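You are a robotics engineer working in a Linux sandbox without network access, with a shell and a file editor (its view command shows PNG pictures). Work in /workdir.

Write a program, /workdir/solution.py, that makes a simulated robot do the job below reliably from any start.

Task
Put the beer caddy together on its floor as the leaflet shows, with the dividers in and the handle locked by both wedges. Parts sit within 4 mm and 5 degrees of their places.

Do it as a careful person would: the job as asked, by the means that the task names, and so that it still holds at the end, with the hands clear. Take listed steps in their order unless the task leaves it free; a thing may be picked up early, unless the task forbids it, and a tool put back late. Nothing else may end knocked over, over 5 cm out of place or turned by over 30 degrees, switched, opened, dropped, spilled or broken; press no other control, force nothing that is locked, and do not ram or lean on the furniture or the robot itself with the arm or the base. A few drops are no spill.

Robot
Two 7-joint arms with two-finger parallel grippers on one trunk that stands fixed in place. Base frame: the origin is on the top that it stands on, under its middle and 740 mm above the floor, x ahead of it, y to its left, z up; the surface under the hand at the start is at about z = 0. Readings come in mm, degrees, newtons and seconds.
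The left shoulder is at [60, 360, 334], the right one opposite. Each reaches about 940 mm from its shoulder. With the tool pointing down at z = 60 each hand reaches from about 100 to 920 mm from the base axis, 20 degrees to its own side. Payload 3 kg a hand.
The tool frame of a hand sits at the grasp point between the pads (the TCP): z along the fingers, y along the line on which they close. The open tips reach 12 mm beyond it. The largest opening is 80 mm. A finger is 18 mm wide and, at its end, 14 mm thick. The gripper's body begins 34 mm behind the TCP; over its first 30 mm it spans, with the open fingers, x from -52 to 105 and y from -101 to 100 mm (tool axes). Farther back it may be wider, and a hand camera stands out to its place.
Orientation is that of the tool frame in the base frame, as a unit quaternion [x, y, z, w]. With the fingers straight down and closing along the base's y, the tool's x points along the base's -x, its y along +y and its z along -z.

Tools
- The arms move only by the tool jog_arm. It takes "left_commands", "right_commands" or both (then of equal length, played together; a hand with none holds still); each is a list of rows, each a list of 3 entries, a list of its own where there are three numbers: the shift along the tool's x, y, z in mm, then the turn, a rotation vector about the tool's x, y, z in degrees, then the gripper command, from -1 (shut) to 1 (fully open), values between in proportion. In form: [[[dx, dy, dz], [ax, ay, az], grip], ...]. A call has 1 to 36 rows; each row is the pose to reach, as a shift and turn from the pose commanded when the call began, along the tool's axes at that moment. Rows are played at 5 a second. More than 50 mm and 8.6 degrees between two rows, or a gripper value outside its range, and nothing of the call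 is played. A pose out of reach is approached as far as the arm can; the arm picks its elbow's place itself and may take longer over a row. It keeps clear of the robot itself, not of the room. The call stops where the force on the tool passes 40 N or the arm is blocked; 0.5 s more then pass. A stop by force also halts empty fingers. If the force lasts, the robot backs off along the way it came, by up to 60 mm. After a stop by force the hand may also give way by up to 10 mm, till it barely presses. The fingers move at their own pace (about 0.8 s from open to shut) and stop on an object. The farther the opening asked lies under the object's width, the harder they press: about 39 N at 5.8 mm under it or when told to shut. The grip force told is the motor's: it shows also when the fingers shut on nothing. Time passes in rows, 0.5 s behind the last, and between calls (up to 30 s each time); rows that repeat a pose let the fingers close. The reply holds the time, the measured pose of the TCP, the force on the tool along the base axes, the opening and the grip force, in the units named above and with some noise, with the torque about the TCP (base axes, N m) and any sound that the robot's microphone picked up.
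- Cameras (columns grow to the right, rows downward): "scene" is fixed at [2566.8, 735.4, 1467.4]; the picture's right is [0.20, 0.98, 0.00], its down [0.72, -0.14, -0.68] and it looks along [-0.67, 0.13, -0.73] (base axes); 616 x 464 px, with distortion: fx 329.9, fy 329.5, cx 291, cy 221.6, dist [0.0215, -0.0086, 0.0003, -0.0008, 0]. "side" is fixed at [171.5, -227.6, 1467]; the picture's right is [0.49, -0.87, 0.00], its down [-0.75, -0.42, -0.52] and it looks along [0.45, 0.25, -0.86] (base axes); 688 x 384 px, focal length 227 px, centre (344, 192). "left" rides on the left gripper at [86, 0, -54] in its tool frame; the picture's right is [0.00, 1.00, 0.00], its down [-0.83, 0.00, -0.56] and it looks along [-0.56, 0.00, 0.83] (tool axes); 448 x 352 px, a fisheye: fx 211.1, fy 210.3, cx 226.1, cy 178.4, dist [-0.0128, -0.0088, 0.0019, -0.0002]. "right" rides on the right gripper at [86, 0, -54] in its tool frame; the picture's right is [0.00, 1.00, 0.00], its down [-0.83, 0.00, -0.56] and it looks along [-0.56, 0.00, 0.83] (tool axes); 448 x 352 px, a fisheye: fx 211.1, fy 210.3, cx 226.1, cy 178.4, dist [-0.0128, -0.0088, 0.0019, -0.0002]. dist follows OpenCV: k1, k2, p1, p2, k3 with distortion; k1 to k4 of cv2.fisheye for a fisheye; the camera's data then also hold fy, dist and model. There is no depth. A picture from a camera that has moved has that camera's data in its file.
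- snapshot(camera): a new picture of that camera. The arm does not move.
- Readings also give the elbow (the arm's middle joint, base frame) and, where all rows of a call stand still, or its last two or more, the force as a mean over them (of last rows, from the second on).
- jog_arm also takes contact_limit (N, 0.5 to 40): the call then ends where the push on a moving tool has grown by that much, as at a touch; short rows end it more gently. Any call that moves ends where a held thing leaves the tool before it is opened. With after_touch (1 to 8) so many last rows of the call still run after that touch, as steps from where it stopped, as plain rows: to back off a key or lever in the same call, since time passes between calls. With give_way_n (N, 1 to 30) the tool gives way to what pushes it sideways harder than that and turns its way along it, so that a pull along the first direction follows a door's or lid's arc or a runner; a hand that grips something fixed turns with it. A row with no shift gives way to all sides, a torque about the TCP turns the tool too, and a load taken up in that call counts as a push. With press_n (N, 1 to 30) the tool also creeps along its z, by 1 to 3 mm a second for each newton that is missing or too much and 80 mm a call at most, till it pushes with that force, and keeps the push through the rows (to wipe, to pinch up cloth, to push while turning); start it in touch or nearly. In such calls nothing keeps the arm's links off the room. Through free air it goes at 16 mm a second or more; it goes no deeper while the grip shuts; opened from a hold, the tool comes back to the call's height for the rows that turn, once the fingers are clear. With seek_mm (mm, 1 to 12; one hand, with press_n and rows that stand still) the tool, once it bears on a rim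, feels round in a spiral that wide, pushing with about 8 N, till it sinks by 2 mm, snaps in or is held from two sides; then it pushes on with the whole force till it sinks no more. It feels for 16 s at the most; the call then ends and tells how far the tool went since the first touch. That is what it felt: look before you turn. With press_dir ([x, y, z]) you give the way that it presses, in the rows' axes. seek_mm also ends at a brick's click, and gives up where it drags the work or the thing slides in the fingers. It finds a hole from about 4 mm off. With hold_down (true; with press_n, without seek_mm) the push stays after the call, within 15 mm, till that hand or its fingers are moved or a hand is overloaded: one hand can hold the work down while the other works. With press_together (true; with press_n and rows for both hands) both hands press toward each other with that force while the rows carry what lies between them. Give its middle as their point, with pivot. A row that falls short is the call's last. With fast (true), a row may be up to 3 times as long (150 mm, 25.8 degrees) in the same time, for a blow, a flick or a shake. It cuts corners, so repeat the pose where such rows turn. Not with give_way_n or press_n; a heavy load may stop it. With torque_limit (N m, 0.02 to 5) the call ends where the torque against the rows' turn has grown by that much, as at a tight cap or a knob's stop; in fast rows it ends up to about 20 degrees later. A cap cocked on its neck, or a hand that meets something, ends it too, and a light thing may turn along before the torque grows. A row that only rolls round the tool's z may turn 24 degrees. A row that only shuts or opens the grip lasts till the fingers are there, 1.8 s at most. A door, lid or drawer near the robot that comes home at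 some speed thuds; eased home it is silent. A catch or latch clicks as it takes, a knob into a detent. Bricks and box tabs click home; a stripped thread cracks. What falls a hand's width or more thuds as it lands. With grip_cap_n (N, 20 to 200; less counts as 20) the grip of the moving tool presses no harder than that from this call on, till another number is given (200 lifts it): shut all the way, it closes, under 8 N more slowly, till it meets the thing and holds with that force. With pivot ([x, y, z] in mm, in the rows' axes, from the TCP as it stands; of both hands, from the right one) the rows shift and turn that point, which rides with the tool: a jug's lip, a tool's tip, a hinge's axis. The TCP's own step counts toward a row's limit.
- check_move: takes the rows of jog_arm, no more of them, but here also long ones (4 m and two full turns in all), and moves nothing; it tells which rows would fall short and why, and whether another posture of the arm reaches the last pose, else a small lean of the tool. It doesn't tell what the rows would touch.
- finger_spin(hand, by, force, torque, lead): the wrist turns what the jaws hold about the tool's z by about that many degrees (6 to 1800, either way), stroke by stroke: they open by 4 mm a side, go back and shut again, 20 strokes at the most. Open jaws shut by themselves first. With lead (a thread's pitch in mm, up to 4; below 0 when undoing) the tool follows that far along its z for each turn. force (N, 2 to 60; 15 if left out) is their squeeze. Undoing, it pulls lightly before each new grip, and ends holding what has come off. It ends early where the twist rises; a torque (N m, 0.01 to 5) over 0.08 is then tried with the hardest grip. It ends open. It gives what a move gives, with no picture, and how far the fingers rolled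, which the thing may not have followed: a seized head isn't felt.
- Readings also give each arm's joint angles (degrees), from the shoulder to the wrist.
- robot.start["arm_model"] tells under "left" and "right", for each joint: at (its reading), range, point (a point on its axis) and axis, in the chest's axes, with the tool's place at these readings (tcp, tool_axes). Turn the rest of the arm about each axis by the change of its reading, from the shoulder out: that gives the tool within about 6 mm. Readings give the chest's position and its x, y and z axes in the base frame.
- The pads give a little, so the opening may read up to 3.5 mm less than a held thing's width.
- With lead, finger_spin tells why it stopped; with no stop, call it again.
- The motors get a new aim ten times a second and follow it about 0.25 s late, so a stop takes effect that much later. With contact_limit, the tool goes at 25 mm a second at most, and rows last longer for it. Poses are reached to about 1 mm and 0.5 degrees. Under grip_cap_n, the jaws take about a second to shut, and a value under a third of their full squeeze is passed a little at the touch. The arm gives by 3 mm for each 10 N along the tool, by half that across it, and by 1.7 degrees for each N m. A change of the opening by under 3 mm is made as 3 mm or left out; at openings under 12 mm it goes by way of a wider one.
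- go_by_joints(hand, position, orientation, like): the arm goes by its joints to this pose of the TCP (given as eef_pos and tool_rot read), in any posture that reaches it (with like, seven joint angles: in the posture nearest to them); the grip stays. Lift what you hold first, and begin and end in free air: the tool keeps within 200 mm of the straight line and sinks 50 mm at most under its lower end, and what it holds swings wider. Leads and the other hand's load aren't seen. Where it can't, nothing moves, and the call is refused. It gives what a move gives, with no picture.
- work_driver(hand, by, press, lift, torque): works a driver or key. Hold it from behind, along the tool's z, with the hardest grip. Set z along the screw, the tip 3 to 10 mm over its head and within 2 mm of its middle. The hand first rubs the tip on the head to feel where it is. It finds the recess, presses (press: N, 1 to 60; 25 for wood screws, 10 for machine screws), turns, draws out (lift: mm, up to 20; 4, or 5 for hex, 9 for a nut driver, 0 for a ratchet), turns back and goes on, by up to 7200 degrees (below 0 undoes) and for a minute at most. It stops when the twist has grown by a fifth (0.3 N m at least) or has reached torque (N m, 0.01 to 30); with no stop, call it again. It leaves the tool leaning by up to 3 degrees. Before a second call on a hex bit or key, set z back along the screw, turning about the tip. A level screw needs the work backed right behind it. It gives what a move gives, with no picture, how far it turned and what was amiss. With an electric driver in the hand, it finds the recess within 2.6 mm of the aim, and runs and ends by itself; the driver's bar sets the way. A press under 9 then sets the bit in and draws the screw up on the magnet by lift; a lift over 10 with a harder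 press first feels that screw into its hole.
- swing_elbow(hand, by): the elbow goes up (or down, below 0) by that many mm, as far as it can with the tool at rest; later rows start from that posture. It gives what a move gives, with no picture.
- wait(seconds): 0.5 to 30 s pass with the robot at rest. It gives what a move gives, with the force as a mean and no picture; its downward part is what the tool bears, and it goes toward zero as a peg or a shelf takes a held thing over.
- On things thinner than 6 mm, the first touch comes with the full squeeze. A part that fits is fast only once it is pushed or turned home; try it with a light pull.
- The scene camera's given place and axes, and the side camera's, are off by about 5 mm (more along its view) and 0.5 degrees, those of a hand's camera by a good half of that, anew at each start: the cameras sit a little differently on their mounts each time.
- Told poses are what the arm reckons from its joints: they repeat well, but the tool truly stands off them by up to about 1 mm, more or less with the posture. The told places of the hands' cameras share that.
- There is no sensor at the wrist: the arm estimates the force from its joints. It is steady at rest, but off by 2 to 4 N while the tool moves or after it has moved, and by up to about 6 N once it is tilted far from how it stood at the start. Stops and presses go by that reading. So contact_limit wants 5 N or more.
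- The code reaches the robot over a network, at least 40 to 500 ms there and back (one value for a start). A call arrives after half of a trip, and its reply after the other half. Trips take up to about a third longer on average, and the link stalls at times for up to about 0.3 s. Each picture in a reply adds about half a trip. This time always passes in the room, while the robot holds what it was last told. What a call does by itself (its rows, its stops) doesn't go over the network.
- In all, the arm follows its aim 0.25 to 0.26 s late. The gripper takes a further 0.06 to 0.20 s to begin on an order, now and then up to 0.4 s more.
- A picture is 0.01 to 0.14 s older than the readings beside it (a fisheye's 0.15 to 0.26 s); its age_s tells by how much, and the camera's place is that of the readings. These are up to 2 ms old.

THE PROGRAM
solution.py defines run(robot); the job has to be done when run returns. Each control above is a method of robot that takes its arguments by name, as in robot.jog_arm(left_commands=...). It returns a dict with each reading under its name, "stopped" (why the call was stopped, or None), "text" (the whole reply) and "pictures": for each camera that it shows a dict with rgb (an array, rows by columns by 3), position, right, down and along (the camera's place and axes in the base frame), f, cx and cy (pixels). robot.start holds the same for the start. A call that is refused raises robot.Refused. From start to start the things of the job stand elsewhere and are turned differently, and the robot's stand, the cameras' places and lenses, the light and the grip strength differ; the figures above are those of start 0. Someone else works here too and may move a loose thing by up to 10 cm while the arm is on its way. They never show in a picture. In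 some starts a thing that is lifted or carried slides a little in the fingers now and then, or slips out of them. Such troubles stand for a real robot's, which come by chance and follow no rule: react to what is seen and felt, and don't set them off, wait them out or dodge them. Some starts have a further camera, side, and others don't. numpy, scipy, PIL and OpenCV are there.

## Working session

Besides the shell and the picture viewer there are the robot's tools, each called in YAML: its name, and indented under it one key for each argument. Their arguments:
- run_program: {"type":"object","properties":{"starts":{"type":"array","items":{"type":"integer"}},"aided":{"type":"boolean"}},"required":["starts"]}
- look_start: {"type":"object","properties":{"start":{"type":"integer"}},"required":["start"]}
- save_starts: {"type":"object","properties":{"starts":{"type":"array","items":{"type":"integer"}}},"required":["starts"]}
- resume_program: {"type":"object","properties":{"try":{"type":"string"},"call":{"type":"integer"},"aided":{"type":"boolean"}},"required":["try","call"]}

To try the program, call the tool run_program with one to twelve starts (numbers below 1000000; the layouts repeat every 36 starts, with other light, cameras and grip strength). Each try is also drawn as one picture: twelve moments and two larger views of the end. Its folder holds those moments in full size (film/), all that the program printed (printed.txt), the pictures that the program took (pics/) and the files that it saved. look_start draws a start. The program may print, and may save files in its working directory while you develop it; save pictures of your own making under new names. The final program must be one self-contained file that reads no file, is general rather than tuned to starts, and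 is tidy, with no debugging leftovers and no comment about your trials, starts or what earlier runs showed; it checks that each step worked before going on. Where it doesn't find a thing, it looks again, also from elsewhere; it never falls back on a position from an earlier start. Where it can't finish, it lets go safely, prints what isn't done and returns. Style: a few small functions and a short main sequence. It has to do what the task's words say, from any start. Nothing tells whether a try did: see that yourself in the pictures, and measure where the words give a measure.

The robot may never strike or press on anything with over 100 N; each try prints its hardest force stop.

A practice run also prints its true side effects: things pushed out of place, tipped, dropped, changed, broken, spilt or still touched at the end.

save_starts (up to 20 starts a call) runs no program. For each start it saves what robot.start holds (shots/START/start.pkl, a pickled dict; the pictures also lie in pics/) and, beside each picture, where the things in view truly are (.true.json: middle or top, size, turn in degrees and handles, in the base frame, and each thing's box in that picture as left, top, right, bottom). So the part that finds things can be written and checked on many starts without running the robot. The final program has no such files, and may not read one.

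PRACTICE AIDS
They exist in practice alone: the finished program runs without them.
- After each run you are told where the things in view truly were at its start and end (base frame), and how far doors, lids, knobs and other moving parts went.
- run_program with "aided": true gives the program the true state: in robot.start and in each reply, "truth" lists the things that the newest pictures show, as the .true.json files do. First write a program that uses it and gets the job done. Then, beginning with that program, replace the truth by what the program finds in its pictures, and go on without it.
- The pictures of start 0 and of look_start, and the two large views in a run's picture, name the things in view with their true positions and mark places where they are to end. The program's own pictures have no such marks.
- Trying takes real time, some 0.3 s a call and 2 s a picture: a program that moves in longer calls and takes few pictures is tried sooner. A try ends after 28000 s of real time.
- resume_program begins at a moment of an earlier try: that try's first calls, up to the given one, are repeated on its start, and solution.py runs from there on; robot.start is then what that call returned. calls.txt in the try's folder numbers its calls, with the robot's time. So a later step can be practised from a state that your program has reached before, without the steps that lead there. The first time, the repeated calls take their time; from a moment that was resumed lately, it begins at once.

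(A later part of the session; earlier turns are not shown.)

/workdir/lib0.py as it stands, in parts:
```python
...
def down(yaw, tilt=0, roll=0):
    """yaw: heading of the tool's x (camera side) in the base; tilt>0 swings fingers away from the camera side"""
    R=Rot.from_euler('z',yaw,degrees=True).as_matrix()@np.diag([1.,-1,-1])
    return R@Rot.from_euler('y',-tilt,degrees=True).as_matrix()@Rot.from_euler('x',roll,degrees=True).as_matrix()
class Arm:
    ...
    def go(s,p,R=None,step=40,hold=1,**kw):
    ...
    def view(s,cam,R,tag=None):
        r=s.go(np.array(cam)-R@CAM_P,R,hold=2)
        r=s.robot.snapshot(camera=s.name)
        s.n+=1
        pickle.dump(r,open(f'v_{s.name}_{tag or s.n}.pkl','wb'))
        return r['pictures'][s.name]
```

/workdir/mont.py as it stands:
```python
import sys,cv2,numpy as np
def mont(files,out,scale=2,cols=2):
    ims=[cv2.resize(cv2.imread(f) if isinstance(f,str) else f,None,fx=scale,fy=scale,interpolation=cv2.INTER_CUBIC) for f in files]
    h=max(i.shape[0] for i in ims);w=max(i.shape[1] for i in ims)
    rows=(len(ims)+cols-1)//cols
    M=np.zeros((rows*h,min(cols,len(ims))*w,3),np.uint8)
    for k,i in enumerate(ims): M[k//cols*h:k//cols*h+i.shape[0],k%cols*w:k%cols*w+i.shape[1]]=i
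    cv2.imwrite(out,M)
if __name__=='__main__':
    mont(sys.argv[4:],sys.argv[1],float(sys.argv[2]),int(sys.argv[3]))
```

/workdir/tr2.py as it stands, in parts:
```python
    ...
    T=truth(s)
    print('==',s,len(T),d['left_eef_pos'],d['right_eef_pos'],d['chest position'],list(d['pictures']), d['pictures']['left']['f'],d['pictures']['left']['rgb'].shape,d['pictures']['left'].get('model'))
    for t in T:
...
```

View /workdir/tmp/a.png

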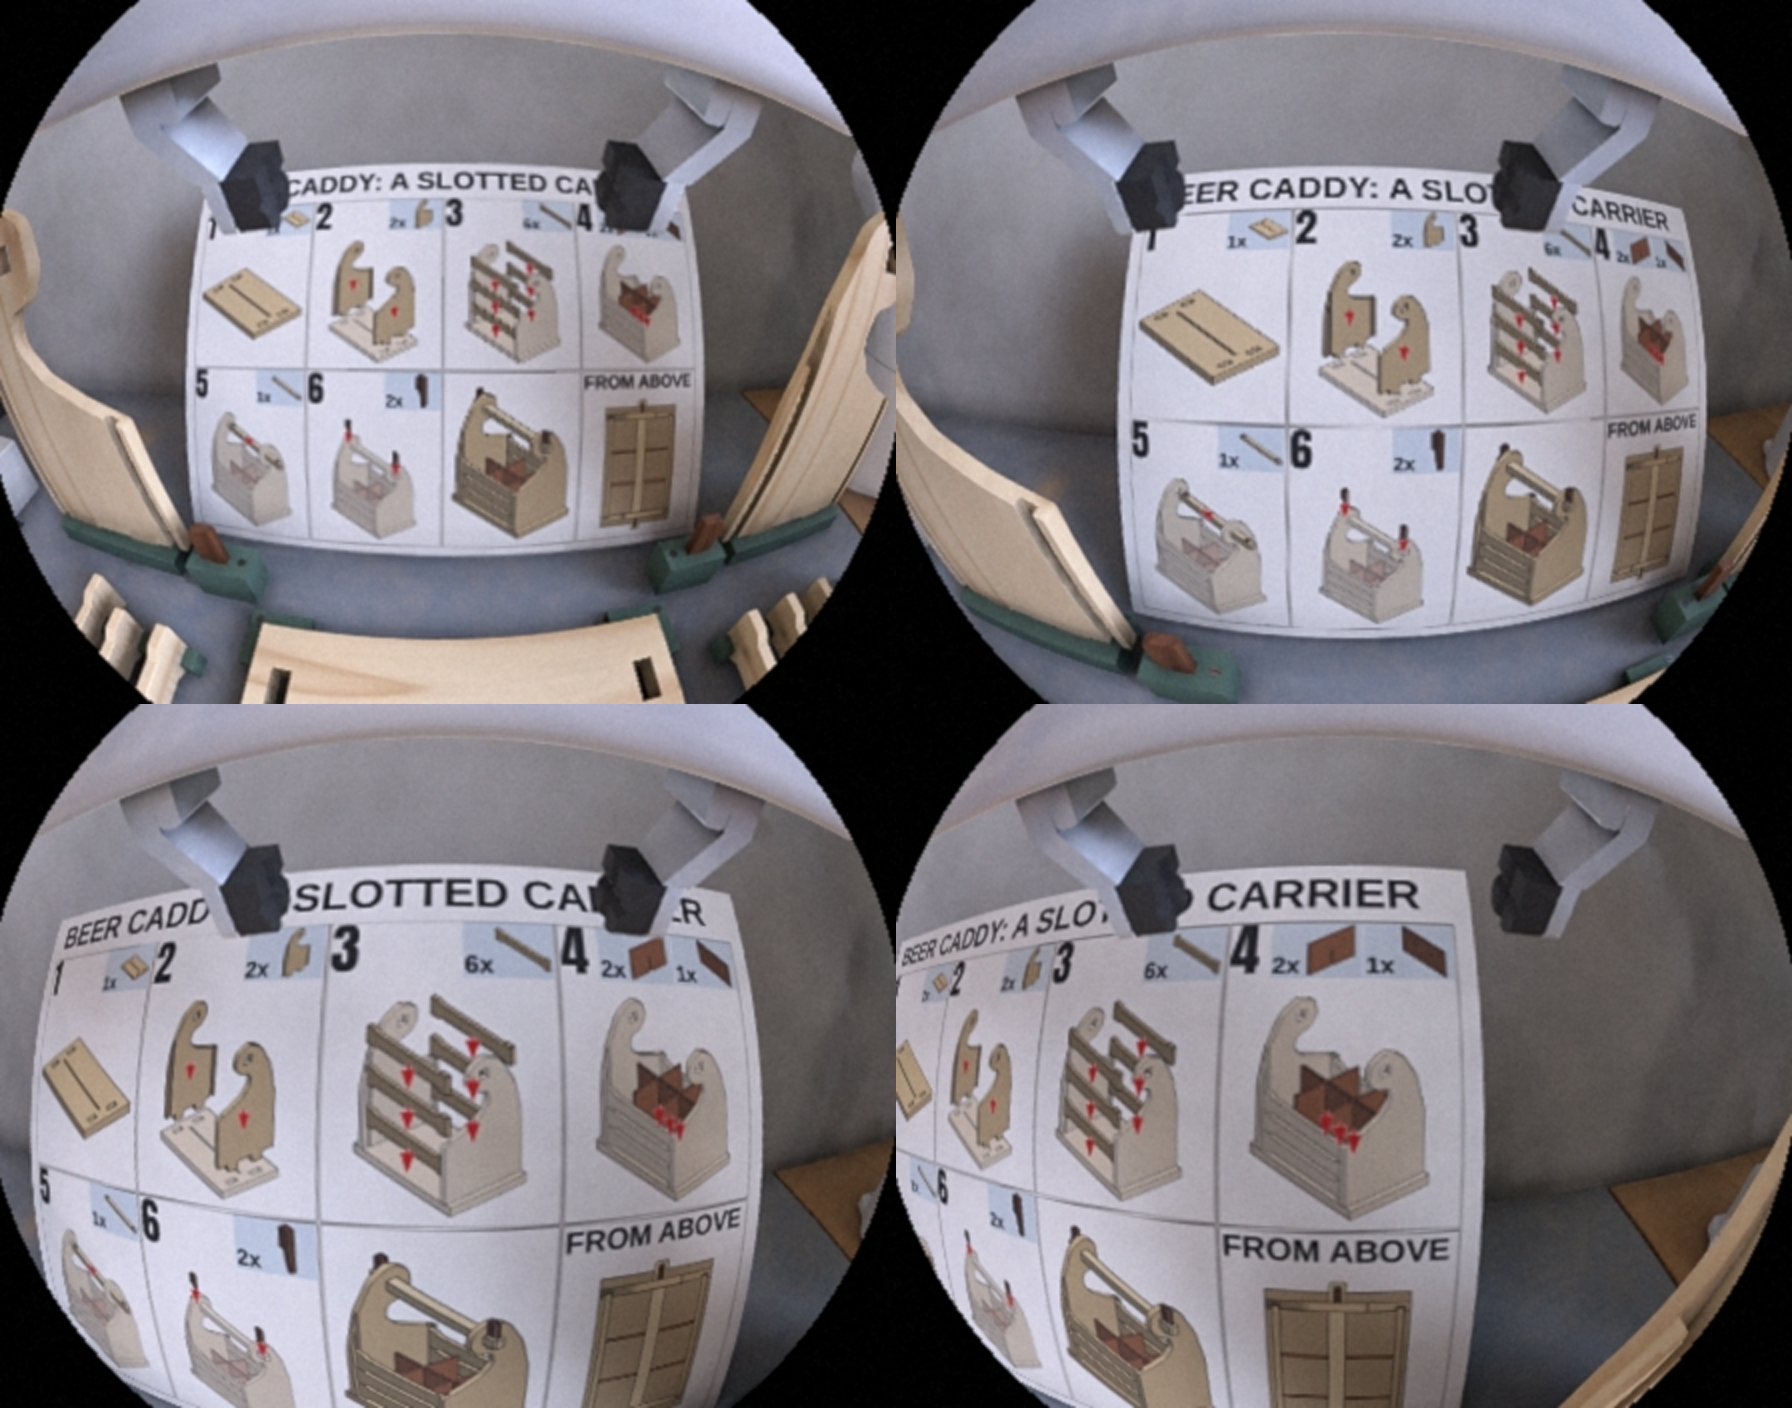

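```bash
cd /workdir; cat > cam.py <<'E'
import numpy as np, cv2, pickle, json
def axes(pic): return np.array([pic['right'],pic['down'],pic['along']],float)
def project(pic,P):
    c=(np.asarray(P,float)-pic['position'])@axes(pic).T
    r=np.hypot(c[...,0],c[...,1])+1e-9; t=np.arctan2(r,c[...,2]); k=pic['dist']; t2=t*t
    td=t*(1+t2*(k[0]+t2*(k[1]+t2*(k[2]+t2*k[3]))))
    td=np.where(t>1.4,5,td)
    return np.stack([pic['cx']+pic['f']*td*c[...,0]/r,pic['cy']+pic['fy']*td*c[...,1]/r],-1)
def ray(pic,uv):
    uv=np.asarray(uv,float)
    x=(uv[...,0]-pic['cx'])/pic['f'];y=(uv[...,1]-pic['cy'])/pic['fy'];td=np.hypot(x,y)+1e-12;t=td.copy();k=pic['dist']
    for _ in range(10):
        t2=t*t;t=td/(1+t2*(k[0]+t2*(k[1]+t2*(k[2]+t2*k[3]))))
    c=np.stack([np.sin(t)*x/td,np.sin(t)*y/td,np.cos(t)],-1)
    return c@axes(pic)
def rect(pic,o,u,v,ur,vr,s=4,grid=10):
    """picture on the plane o+a*u+b*v; a to the right, b upward"""
    a=np.arange(ur[0],ur[1],1/s);b=np.arange(vr[1],vr[0],-1/s)
    P=np.array(o,float)+a[None,:,None]*np.array(u,float)+b[:,None,None]*np.array(v,float)
    uv=project(pic,P).astype(np.float32)
    im=cv2.remap(np.ascontiguousarray(pic['rgb'][...,::-1]),uv[...,0],uv[...,1],cv2.INTER_CUBIC)
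    if grid:
        ov=im.copy()
        for g in range(int(np.ceil(ur[0]/grid))*grid,int(ur[1]),grid):
            x=int(round((g-ur[0])*s));cv2.line(ov,(x,0),(x,im.shape[0]),(255,255,0),1)
        for g in range(int(np.ceil(vr[0]/grid))*grid,int(vr[1]),grid):
            y=int(round((vr[1]-g)*s));cv2.line(ov,(0,y),(im.shape[1],y),(255,255,0),1)
        im=cv2.addWeighted(ov,.25,im,.75,0)
        st=grid if grid*s>=36 else 2*grid
        for g in range(int(np.ceil(ur[0]/st))*st,int(ur[1]),st):
            cv2.putText(im,str(g),(int((g-ur[0])*s)-8,12),0,.38,(0,255,255),1)
        for g in range(int(np.ceil(vr[0]/st))*st,int(vr[1]),st):
            cv2.putText(im,str(g),(0,int((vr[1]-g)*s)+4),0,.38,(0,255,255),1)
    return im
def load(f):
    if f.endswith('.png'):
        p=json.load(open(f[:-4]+'.json')); p={k:np.array(v) if isinstance(v,list) else v for k,v in p.items()}
        p['rgb']=cv2.imread(f)[...,::-1].copy(); return p
    r=pickle.load(open(f,'rb')); return list(r['pictures'].values())[0]
def tri(pics,uvs):
    A=np.zeros((3,3));b=np.zeros(3)
    for p,uv in zip(pics,uvs):
        d=ray(p,uv);d/=np.linalg.norm(d);M=np.eye(3)-np.outer(d,d);A+=M;b+=M@p['position']
    return np.linalg.solve(A,b)
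E
python -c "
from mont import *
from cam import *
ps=[load(f'runs/004_start0/v_left_{i}.pkl') for i in range(1,10)]
def un(x,y): return (447-x/2,351-y/2)
print(tri([ps[0],ps[3],ps[4]],[un(582,372),un(559,1222-704),un(1219-896,1224-704)]))
print(tri([ps[0],ps[3],ps[4]],[un(443,197),un(329,923-704),un(1059-896,936-704)]))
"
```

```text
[ 470.18709381 -389.52474032  125.19009632]
[ 570.65616605 -457.77119846  241.17166186]
```

View /workdir/tmp/b.png

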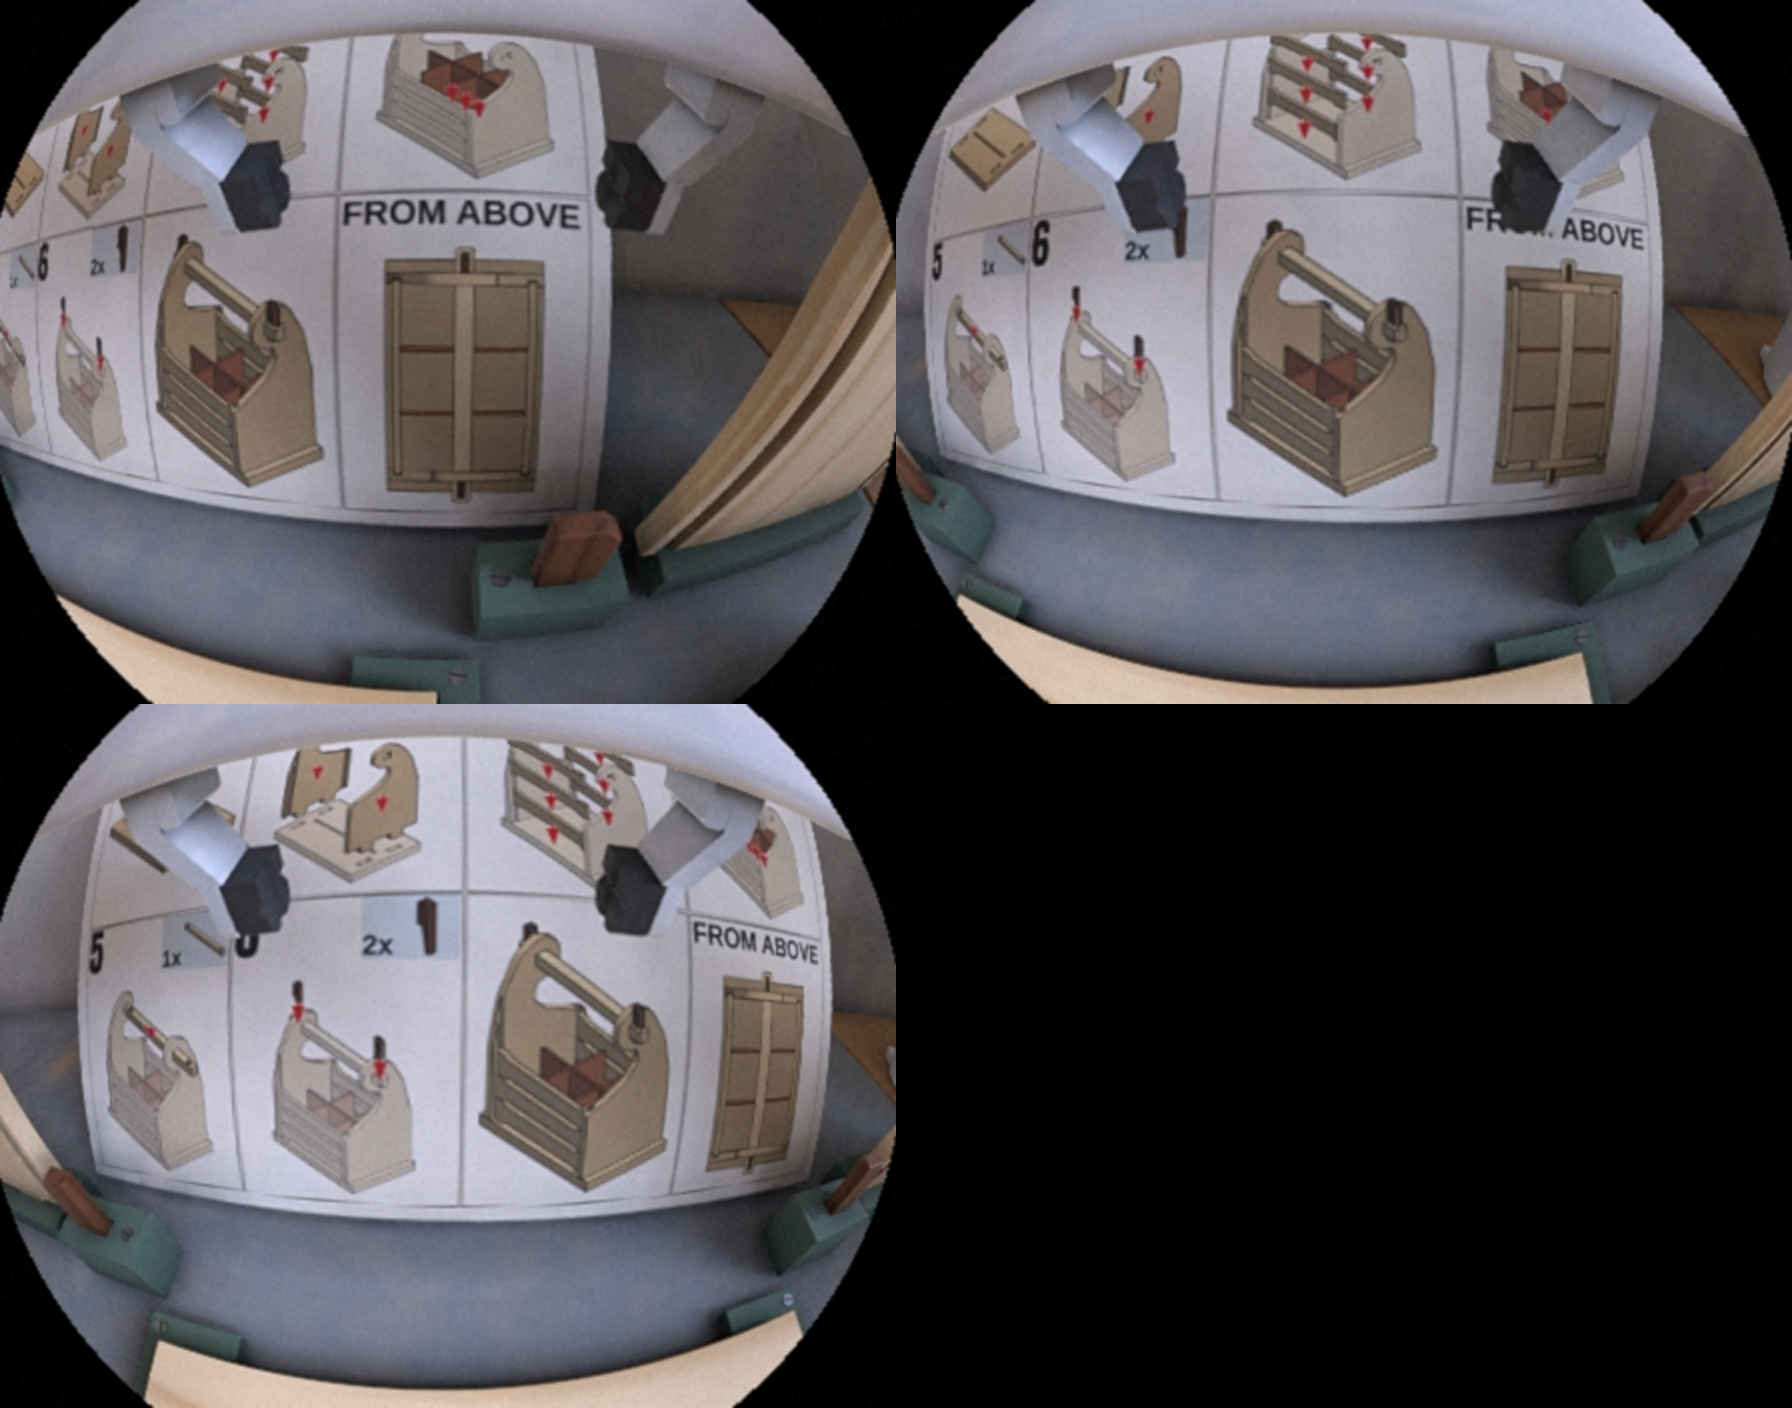

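```bash
cd /workdir; cat lib0.py > solution.py; cat >> solution.py <<'E'
def run(robot):
    L=Arm(robot,'left'); R=Arm(robot,'right')
    L.go([450,300,400],down(180))
    R.go([560,-120,400])
    R.view([560,-165,240],down(180,-34),'floor')
    R.view([470,-160,150],down(180,-34),'floor_a')
    R.view([640,-160,160],down(180,-34),'floor_b')
    R.view([640,-130,130],down(180,15),'slat_far')
    R.view([740,-130,170],down(180,25),'short')
    R.view([800,-130,200],down(180,15),'short2')
    R.go([560,-120,400],down(180))
    R.view([300,-120,430],down(180,-30),'near')
    R.view([270,-300,420],down(180,-34),'paneltop')
    R.go([450,-50,400],down(180))
    R.grip=1
    L.go([450,300,450],down(90))
    L.view([430,200,470],down(90,56),'hand_side')
    L.view([430,330,520],down(90,56),'hand_side2')
    R.go([450,-50,400],down(270))
    L.view([450,330,520],down(90,56),'hand_back2')
    L.view([450,170,470],down(90,56),'hand_back')
    R.grip=-1
    R.go([450,-50,400],down(270),hold=5)
    L.view([450,170,470],down(90,56),'hand_back_shut')
    L.view([450,250,470],down(90,56),'hand_back_shut2')
    R.go([450,-50,400],down(180));R.go([450,-50,400],down(90))
    L.view([450,250,470],down(90,56),'hand_front')
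    R.go([400,-400,480],down(180))
    L.view([270,-20,190],down(90,56),'panel')
    L.view([270,-130,170],down(90,50),'panel2')
    L.view([270,-170,250],down(90,56),'panel3')
    L.go([330,-110,330],down(90,0))
    L.view([290,-110,230],down(90,-34),'near_top')
    L.go([400,-110,330],down(0,0))
    L.view([400,-120,190],down(0,15),'long')
    L.go([450,-110,250],down(0,0))
    L.view([500,-110,130],down(0,15),'slat')
    L.go([450,-110,350],down(0,0))
E
```

```text
(no output)
```

run_program:
  starts: [2]
  aided: true

```text
start 2: the program ran to its end; ended at 85 s after 56 calls; force stops 0; side effects: none; picture: runs/005_start2/film.png
truly, at the start (base frame, mm): end panel middle [850.0, -300.0, 145.0], turned 90.0 degrees; side slat middle [820.0, -110.0, 23.0], turned -90.0 degrees; side slat middle [782.0, -110.0, 23.0], turned -90.0 degrees; side slat middle [744.0, -110.0, 23.0], turned -90.0 degrees; short divider middle [875.0, -130.0, 49.0], turned -90.0 degrees; walnut wedge middle [730.0, -285.0, 36.0], turned 0.0 degrees; end panel middle [270.0, -300.0, 145.0], turned 90.0 degrees; side slat middle [376.0, -110.0, 23.0], turned -90.0 degrees; side slat middle [338.0, -110.0, 23.0], turned -90.0 degrees; side slat middle [300.0, -110.0, 23.0], turned -90.0 degrees; short divider middle [921.0, -130.0, 49.0], turned -90.0 degrees; walnut wedge middle [389.0, -285.0, 36.0], turned 180.0 degrees; long divider middle [225.0, -120.0, 52.0], turned -90.0 degrees; handle bar middle [557.0, -29.0, 9.0], turned -176.0 degrees; caddy leaflet middle [578.0, -424.0, 133.0], turned -179.0 degrees; caddy floor middle [560.0, -165.0, 9.0], turned 180.0 degrees
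truly, at the end (base frame, mm): end panel middle [850.0, -300.0, 145.0], turned 90.0 degrees; side slat middle [820.0, -110.0, 23.0], turned -90.0 degrees; side slat middle [782.0, -110.0, 23.0], turned -90.0 degrees; side slat middle [744.0, -110.0, 23.0], turned -90.0 degrees; short divider middle [875.0, -130.0, 49.0], turned -90.0 degrees; end panel middle [270.0, -319.0, 144.0], turned 90.0 degrees; side slat middle [376.0, -110.0, 23.0], turned -90.0 degrees; side slat middle [338.0, -110.0, 23.0], turned -90.0 degrees; side slat middle [300.0, -110.0, 23.0], turned -90.0 degrees; short divider middle [921.0, -130.0, 49.0], turned -90.0 degrees; walnut wedge middle [389.0, -285.0, 36.0], turned 180.0 degrees; long divider middle [225.0, -120.0, 52.0], turned -90.0 degrees; handle bar middle [557.0, -29.0, 9.0], turned -176.0 degrees; caddy floor middle [560.0, -165.0, 9.0], turned 180.0 degrees; caddy leaflet middle [578.0, -424.0, 133.0], turned -179.0 degrees
go [ 897.0458495  -130.          170.09844326] -> [ 888.4 -129.9  168.4] None clock: 17.9
left_eef_pos: [449.4, 300.2, 399.8]
left_tool_rot: [0.0, 1.0, 0.0, 0.001]
left_contact_force: [1.1, -1.4, -0.8]
left_moment: [0.19, 0.19, 0.07]
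left_grip_width: 80.0
left_finger_force: 0.1
left_joint angles: [17.3, -29.9, -7.3, 138.0, -3.8, 71.7, 12.1]
left_elbow: [-20.1, 396.3, 648.9]
r
go [ 270.         -112.85861862  231.10081445] -> [ 271.9 -114.5  230.9] None clock: 64.3
left_eef_pos: [271.9, -114.5, 230.9]
left_tool_rot: [0.622, 0.627, -0.331, 0.333]
left_contact_force: [1.3, 0.9, 0.5]
left_mean force: [1.39, 0.17, -0.14]
left_moment: [-0.36, 0.3, 0.14]
left_grip_width: 80.0
left_finger_force: 0.1
left_joint angles: [100.4, -2.2, -35.0, 143.0, 125.5, 23
go [ 290.         -151.10081445  137.14138138] -> [ 288.  -150.7  136.9] None clock: 73.0
left_eef_pos: [288.0, -150.7, 136.9]
left_tool_rot: [0.678, 0.675, 0.205, -0.207]
left_contact_force: [1.9, -0.5, 0.4]
left_mean force: [1.31, -0.67, 0.33]
left_moment: [0.12, -0.1, 0.33]
left_grip_width: 80.0
left_finger_force: 0.0
left_joint angles: [96.2, 39.5, -31.5, 96.2, 6.1, 80.8,
```

```bash
cd /workdir; python -c "
from mont import *
from cam import *
import glob,os
D='runs/005_start2/'
rs=[(pickle.load(open(f,'rb')),f) for f in glob.glob(D+'v_*.pkl')]
for r,f in sorted(rs,key=lambda a:a[0]['clock']):
    print(r['clock'],os.path.basename(f),[t['centre'] for t in r['truth'] if t['name']=='end panel'],r['right_joint angles'],r['left_joint angles'])
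mont([load(D+f'v_right_{n}.pkl')['rgb'][...,::-1].copy() for n in 'floor floor_a floor_b slat_far'.split()],'tmp/a.png',2,2)
mont([load(D+f'v_right_{n}.pkl')['rgb'][...,::-1].copy() for n in 'short short2 near paneltop'.split()],'tmp/b.png',2,2)
mont([load(D+f'v_left_{n}.pkl')['rgb'][::-1,::-1,::-1].copy() for n in 'hand_side hand_back hand_back_shut hand_front'.split()],'tmp/c.png',2,2)
"
```

```text
Traceback (most recent call last):
  File "<string>", line 7, in <module>
    for r,f in sorted(rs,key=lambda a:a[0]['clock']):
               ~~~~~~^^^^^^^^^^^^^^^^^^^^^^^^^^^^^^^
  File "<string>", line 7, in <lambda>
    for r,f in sorted(rs,key=lambda a:a[0]['clock']):
                                      ~~~~^^^^^^^^^
KeyError: 'clock'
```

View /workdir/tmp/a.png

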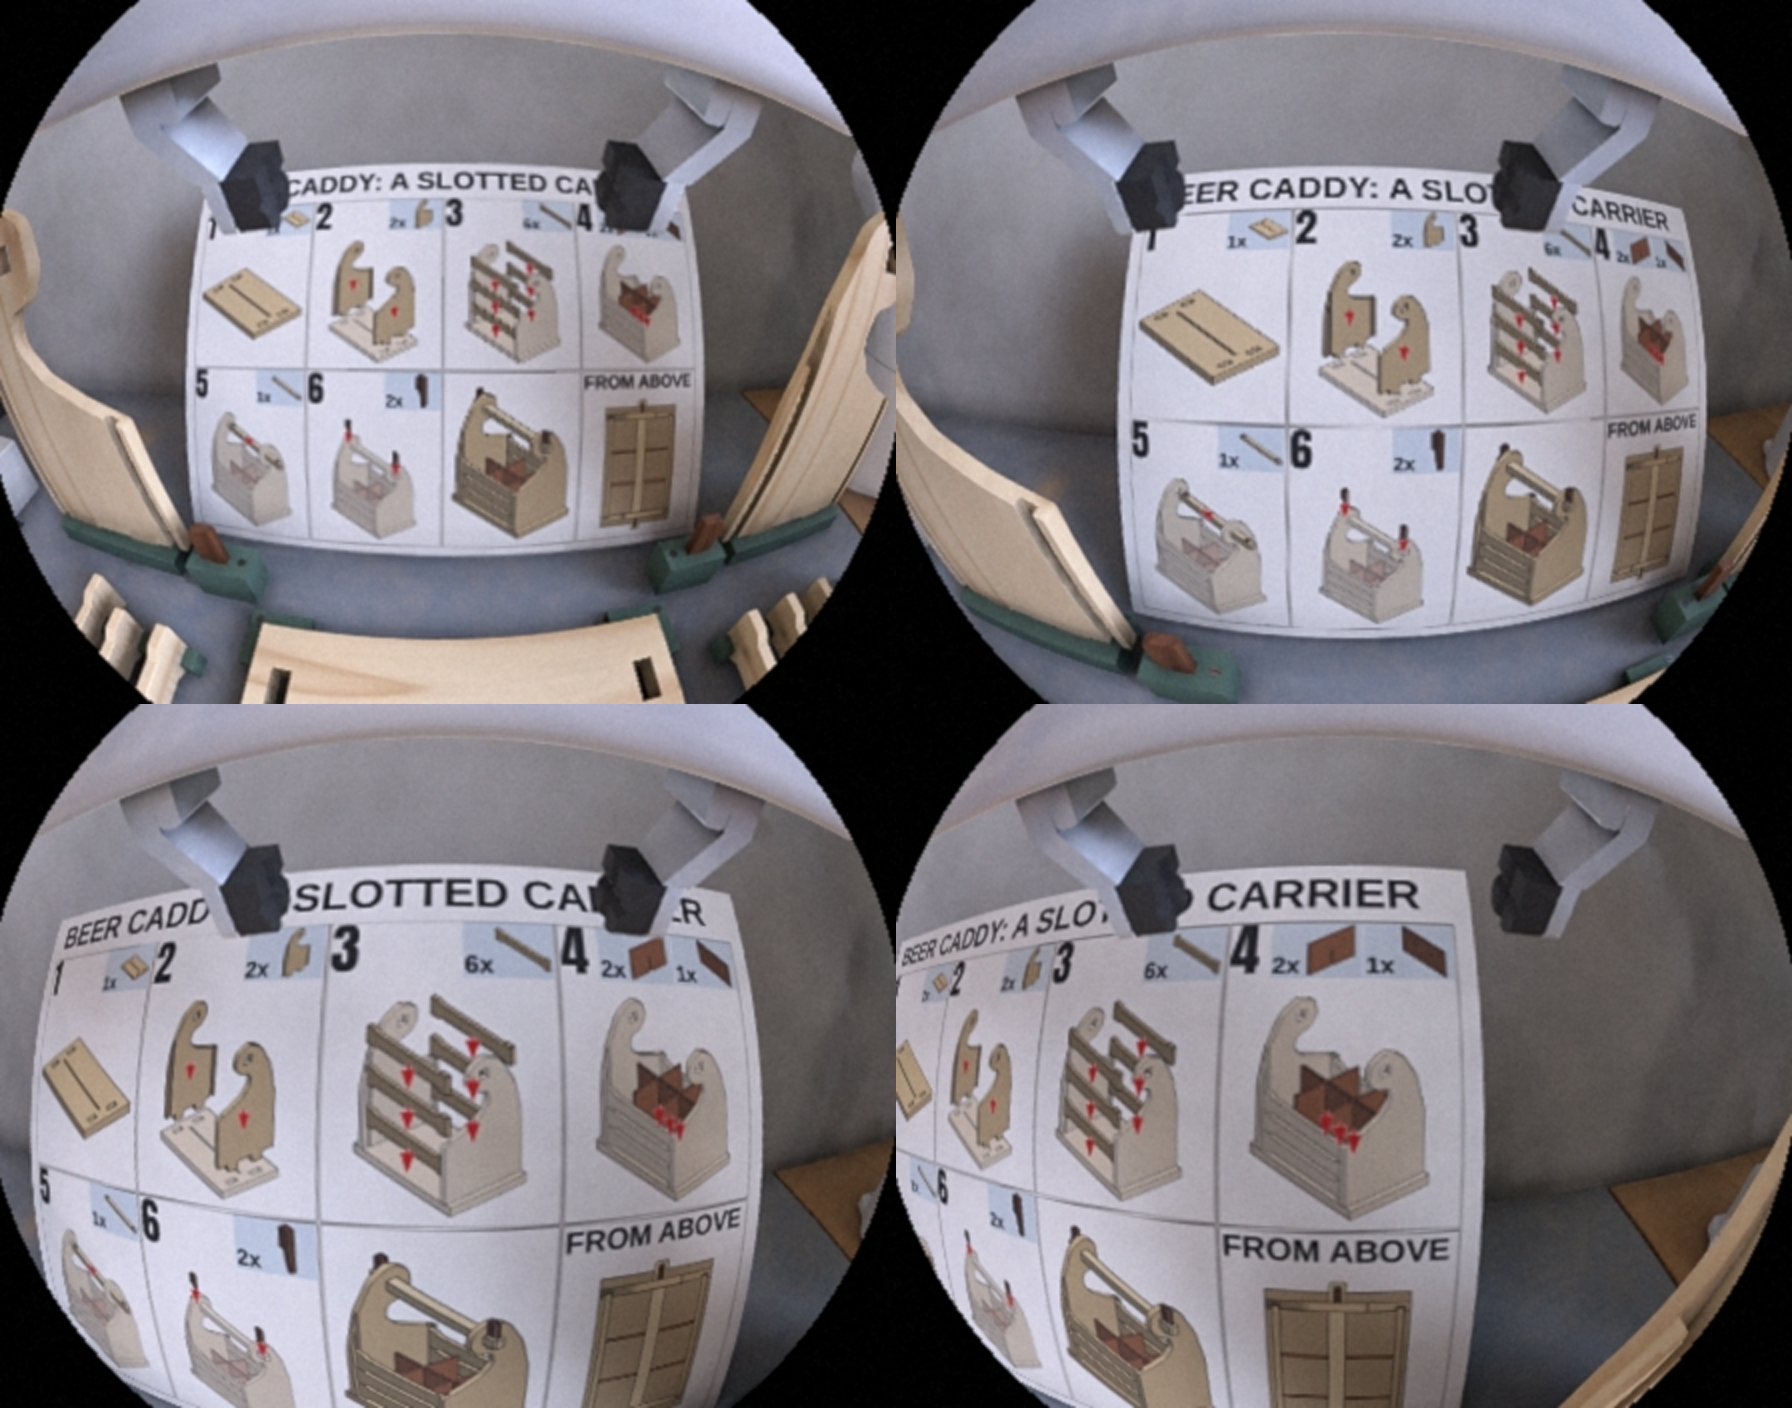

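View /workdir/tmp/b.png

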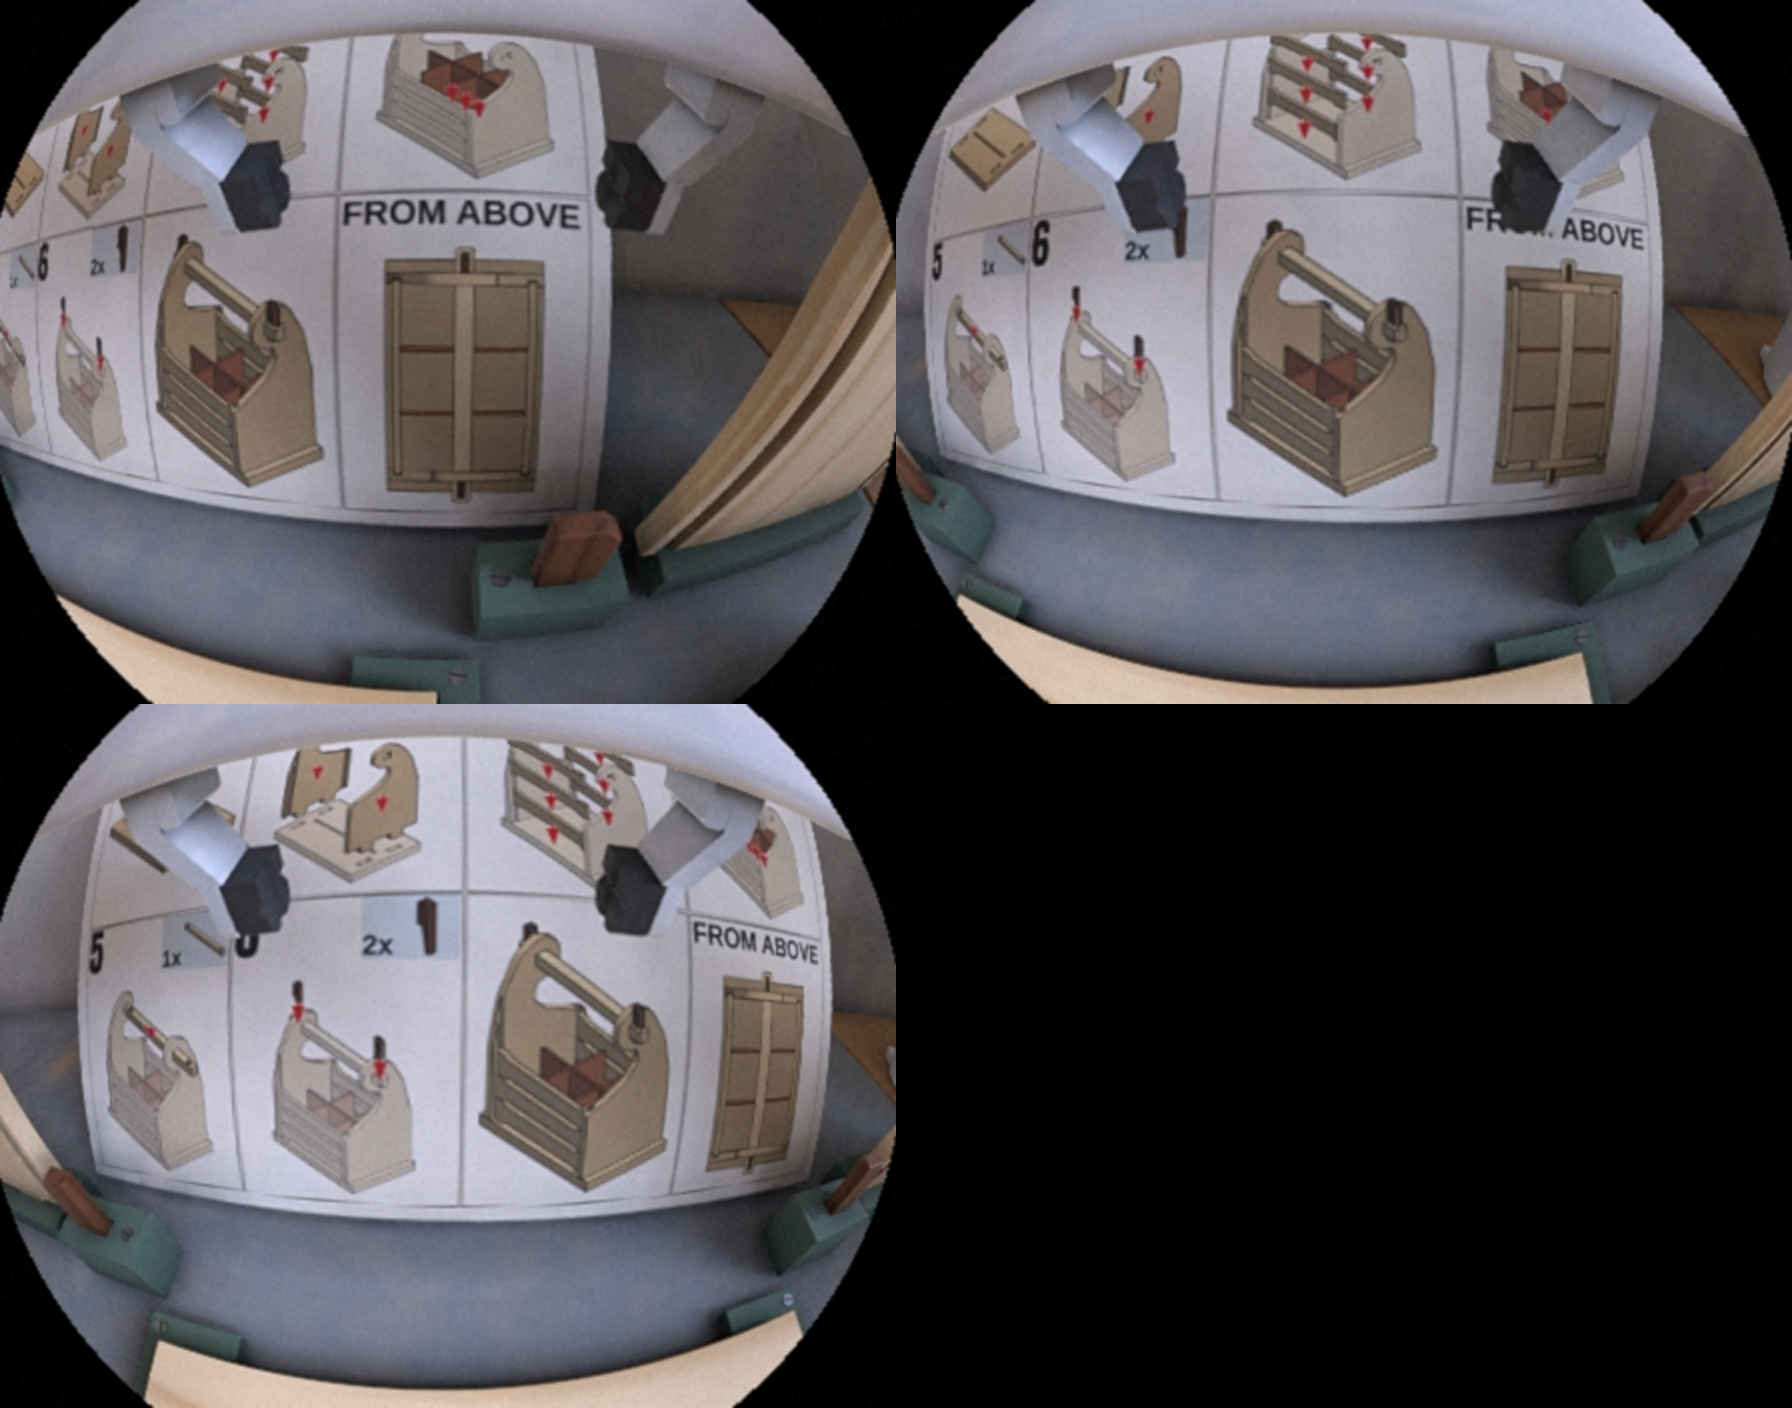

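View /workdir/tmp/c.png

```text
The path /workdir/tmp/c.png does not exist. Please provide a valid path.
```

```bash
cd /workdir; rm tmp/*.png; python -c "
from mont import *
from cam import *
import glob,os
D='runs/005_start2/'
for n in 'right_floor right_near right_paneltop left_hand_side left_panel left_panel2 left_panel3 left_near_top left_long'.split():
    r=pickle.load(open(D+f'v_{n}.pkl','rb'));print(n,[t['centre'] for t in r['truth'] if t['name']=='end panel'])
print(r.keys(),r['text'])
mont([load(D+f'v_right_{n}.pkl')['rgb'][...,::-1].copy() for n in 'floor floor_a slat_far short short2 near'.split()],'tmp/a.png',1.4,3)
mont([load(D+f'v_left_{n}.pkl')['rgb'][::-1,::-1,::-1].copy() for n in 'hand_side hand_back hand_back_shut hand_front'.split()],'tmp/c.png',1.6,2)
"
```

```text
right_floor [[850.0, -300.0, 145.0], [270.0, -300.0, 145.0]]
right_near [[850.0, -300.0, 145.0], [270.0, -300.0, 145.0]]
right_paneltop [[850.0, -300.0, 145.0], [270.0, -300.0, 145.0]]
left_hand_side [[850.0, -300.0, 145.0], [270.0, -300.0, 145.0]]
left_panel [[850.0, -300.0, 145.0], [270.0, -300.0, 145.0]]
left_panel2 [[850.0, -300.0, 145.0], [270.0, -300.0, 145.0]]
left_panel3 [[850.0, -300.0, 145.0], [270.0, -300.0, 145.0]]
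left_near_top [[850.0, -300.0, 145.0], [270.0, -319.0, 144.0]]
left_long [[850.0, -300.0, 145.0], [270.0, -319.0, 144.0]]
dict_keys(['stopped', 'text', 'taken', 'truth', 'pictures']) taken
```

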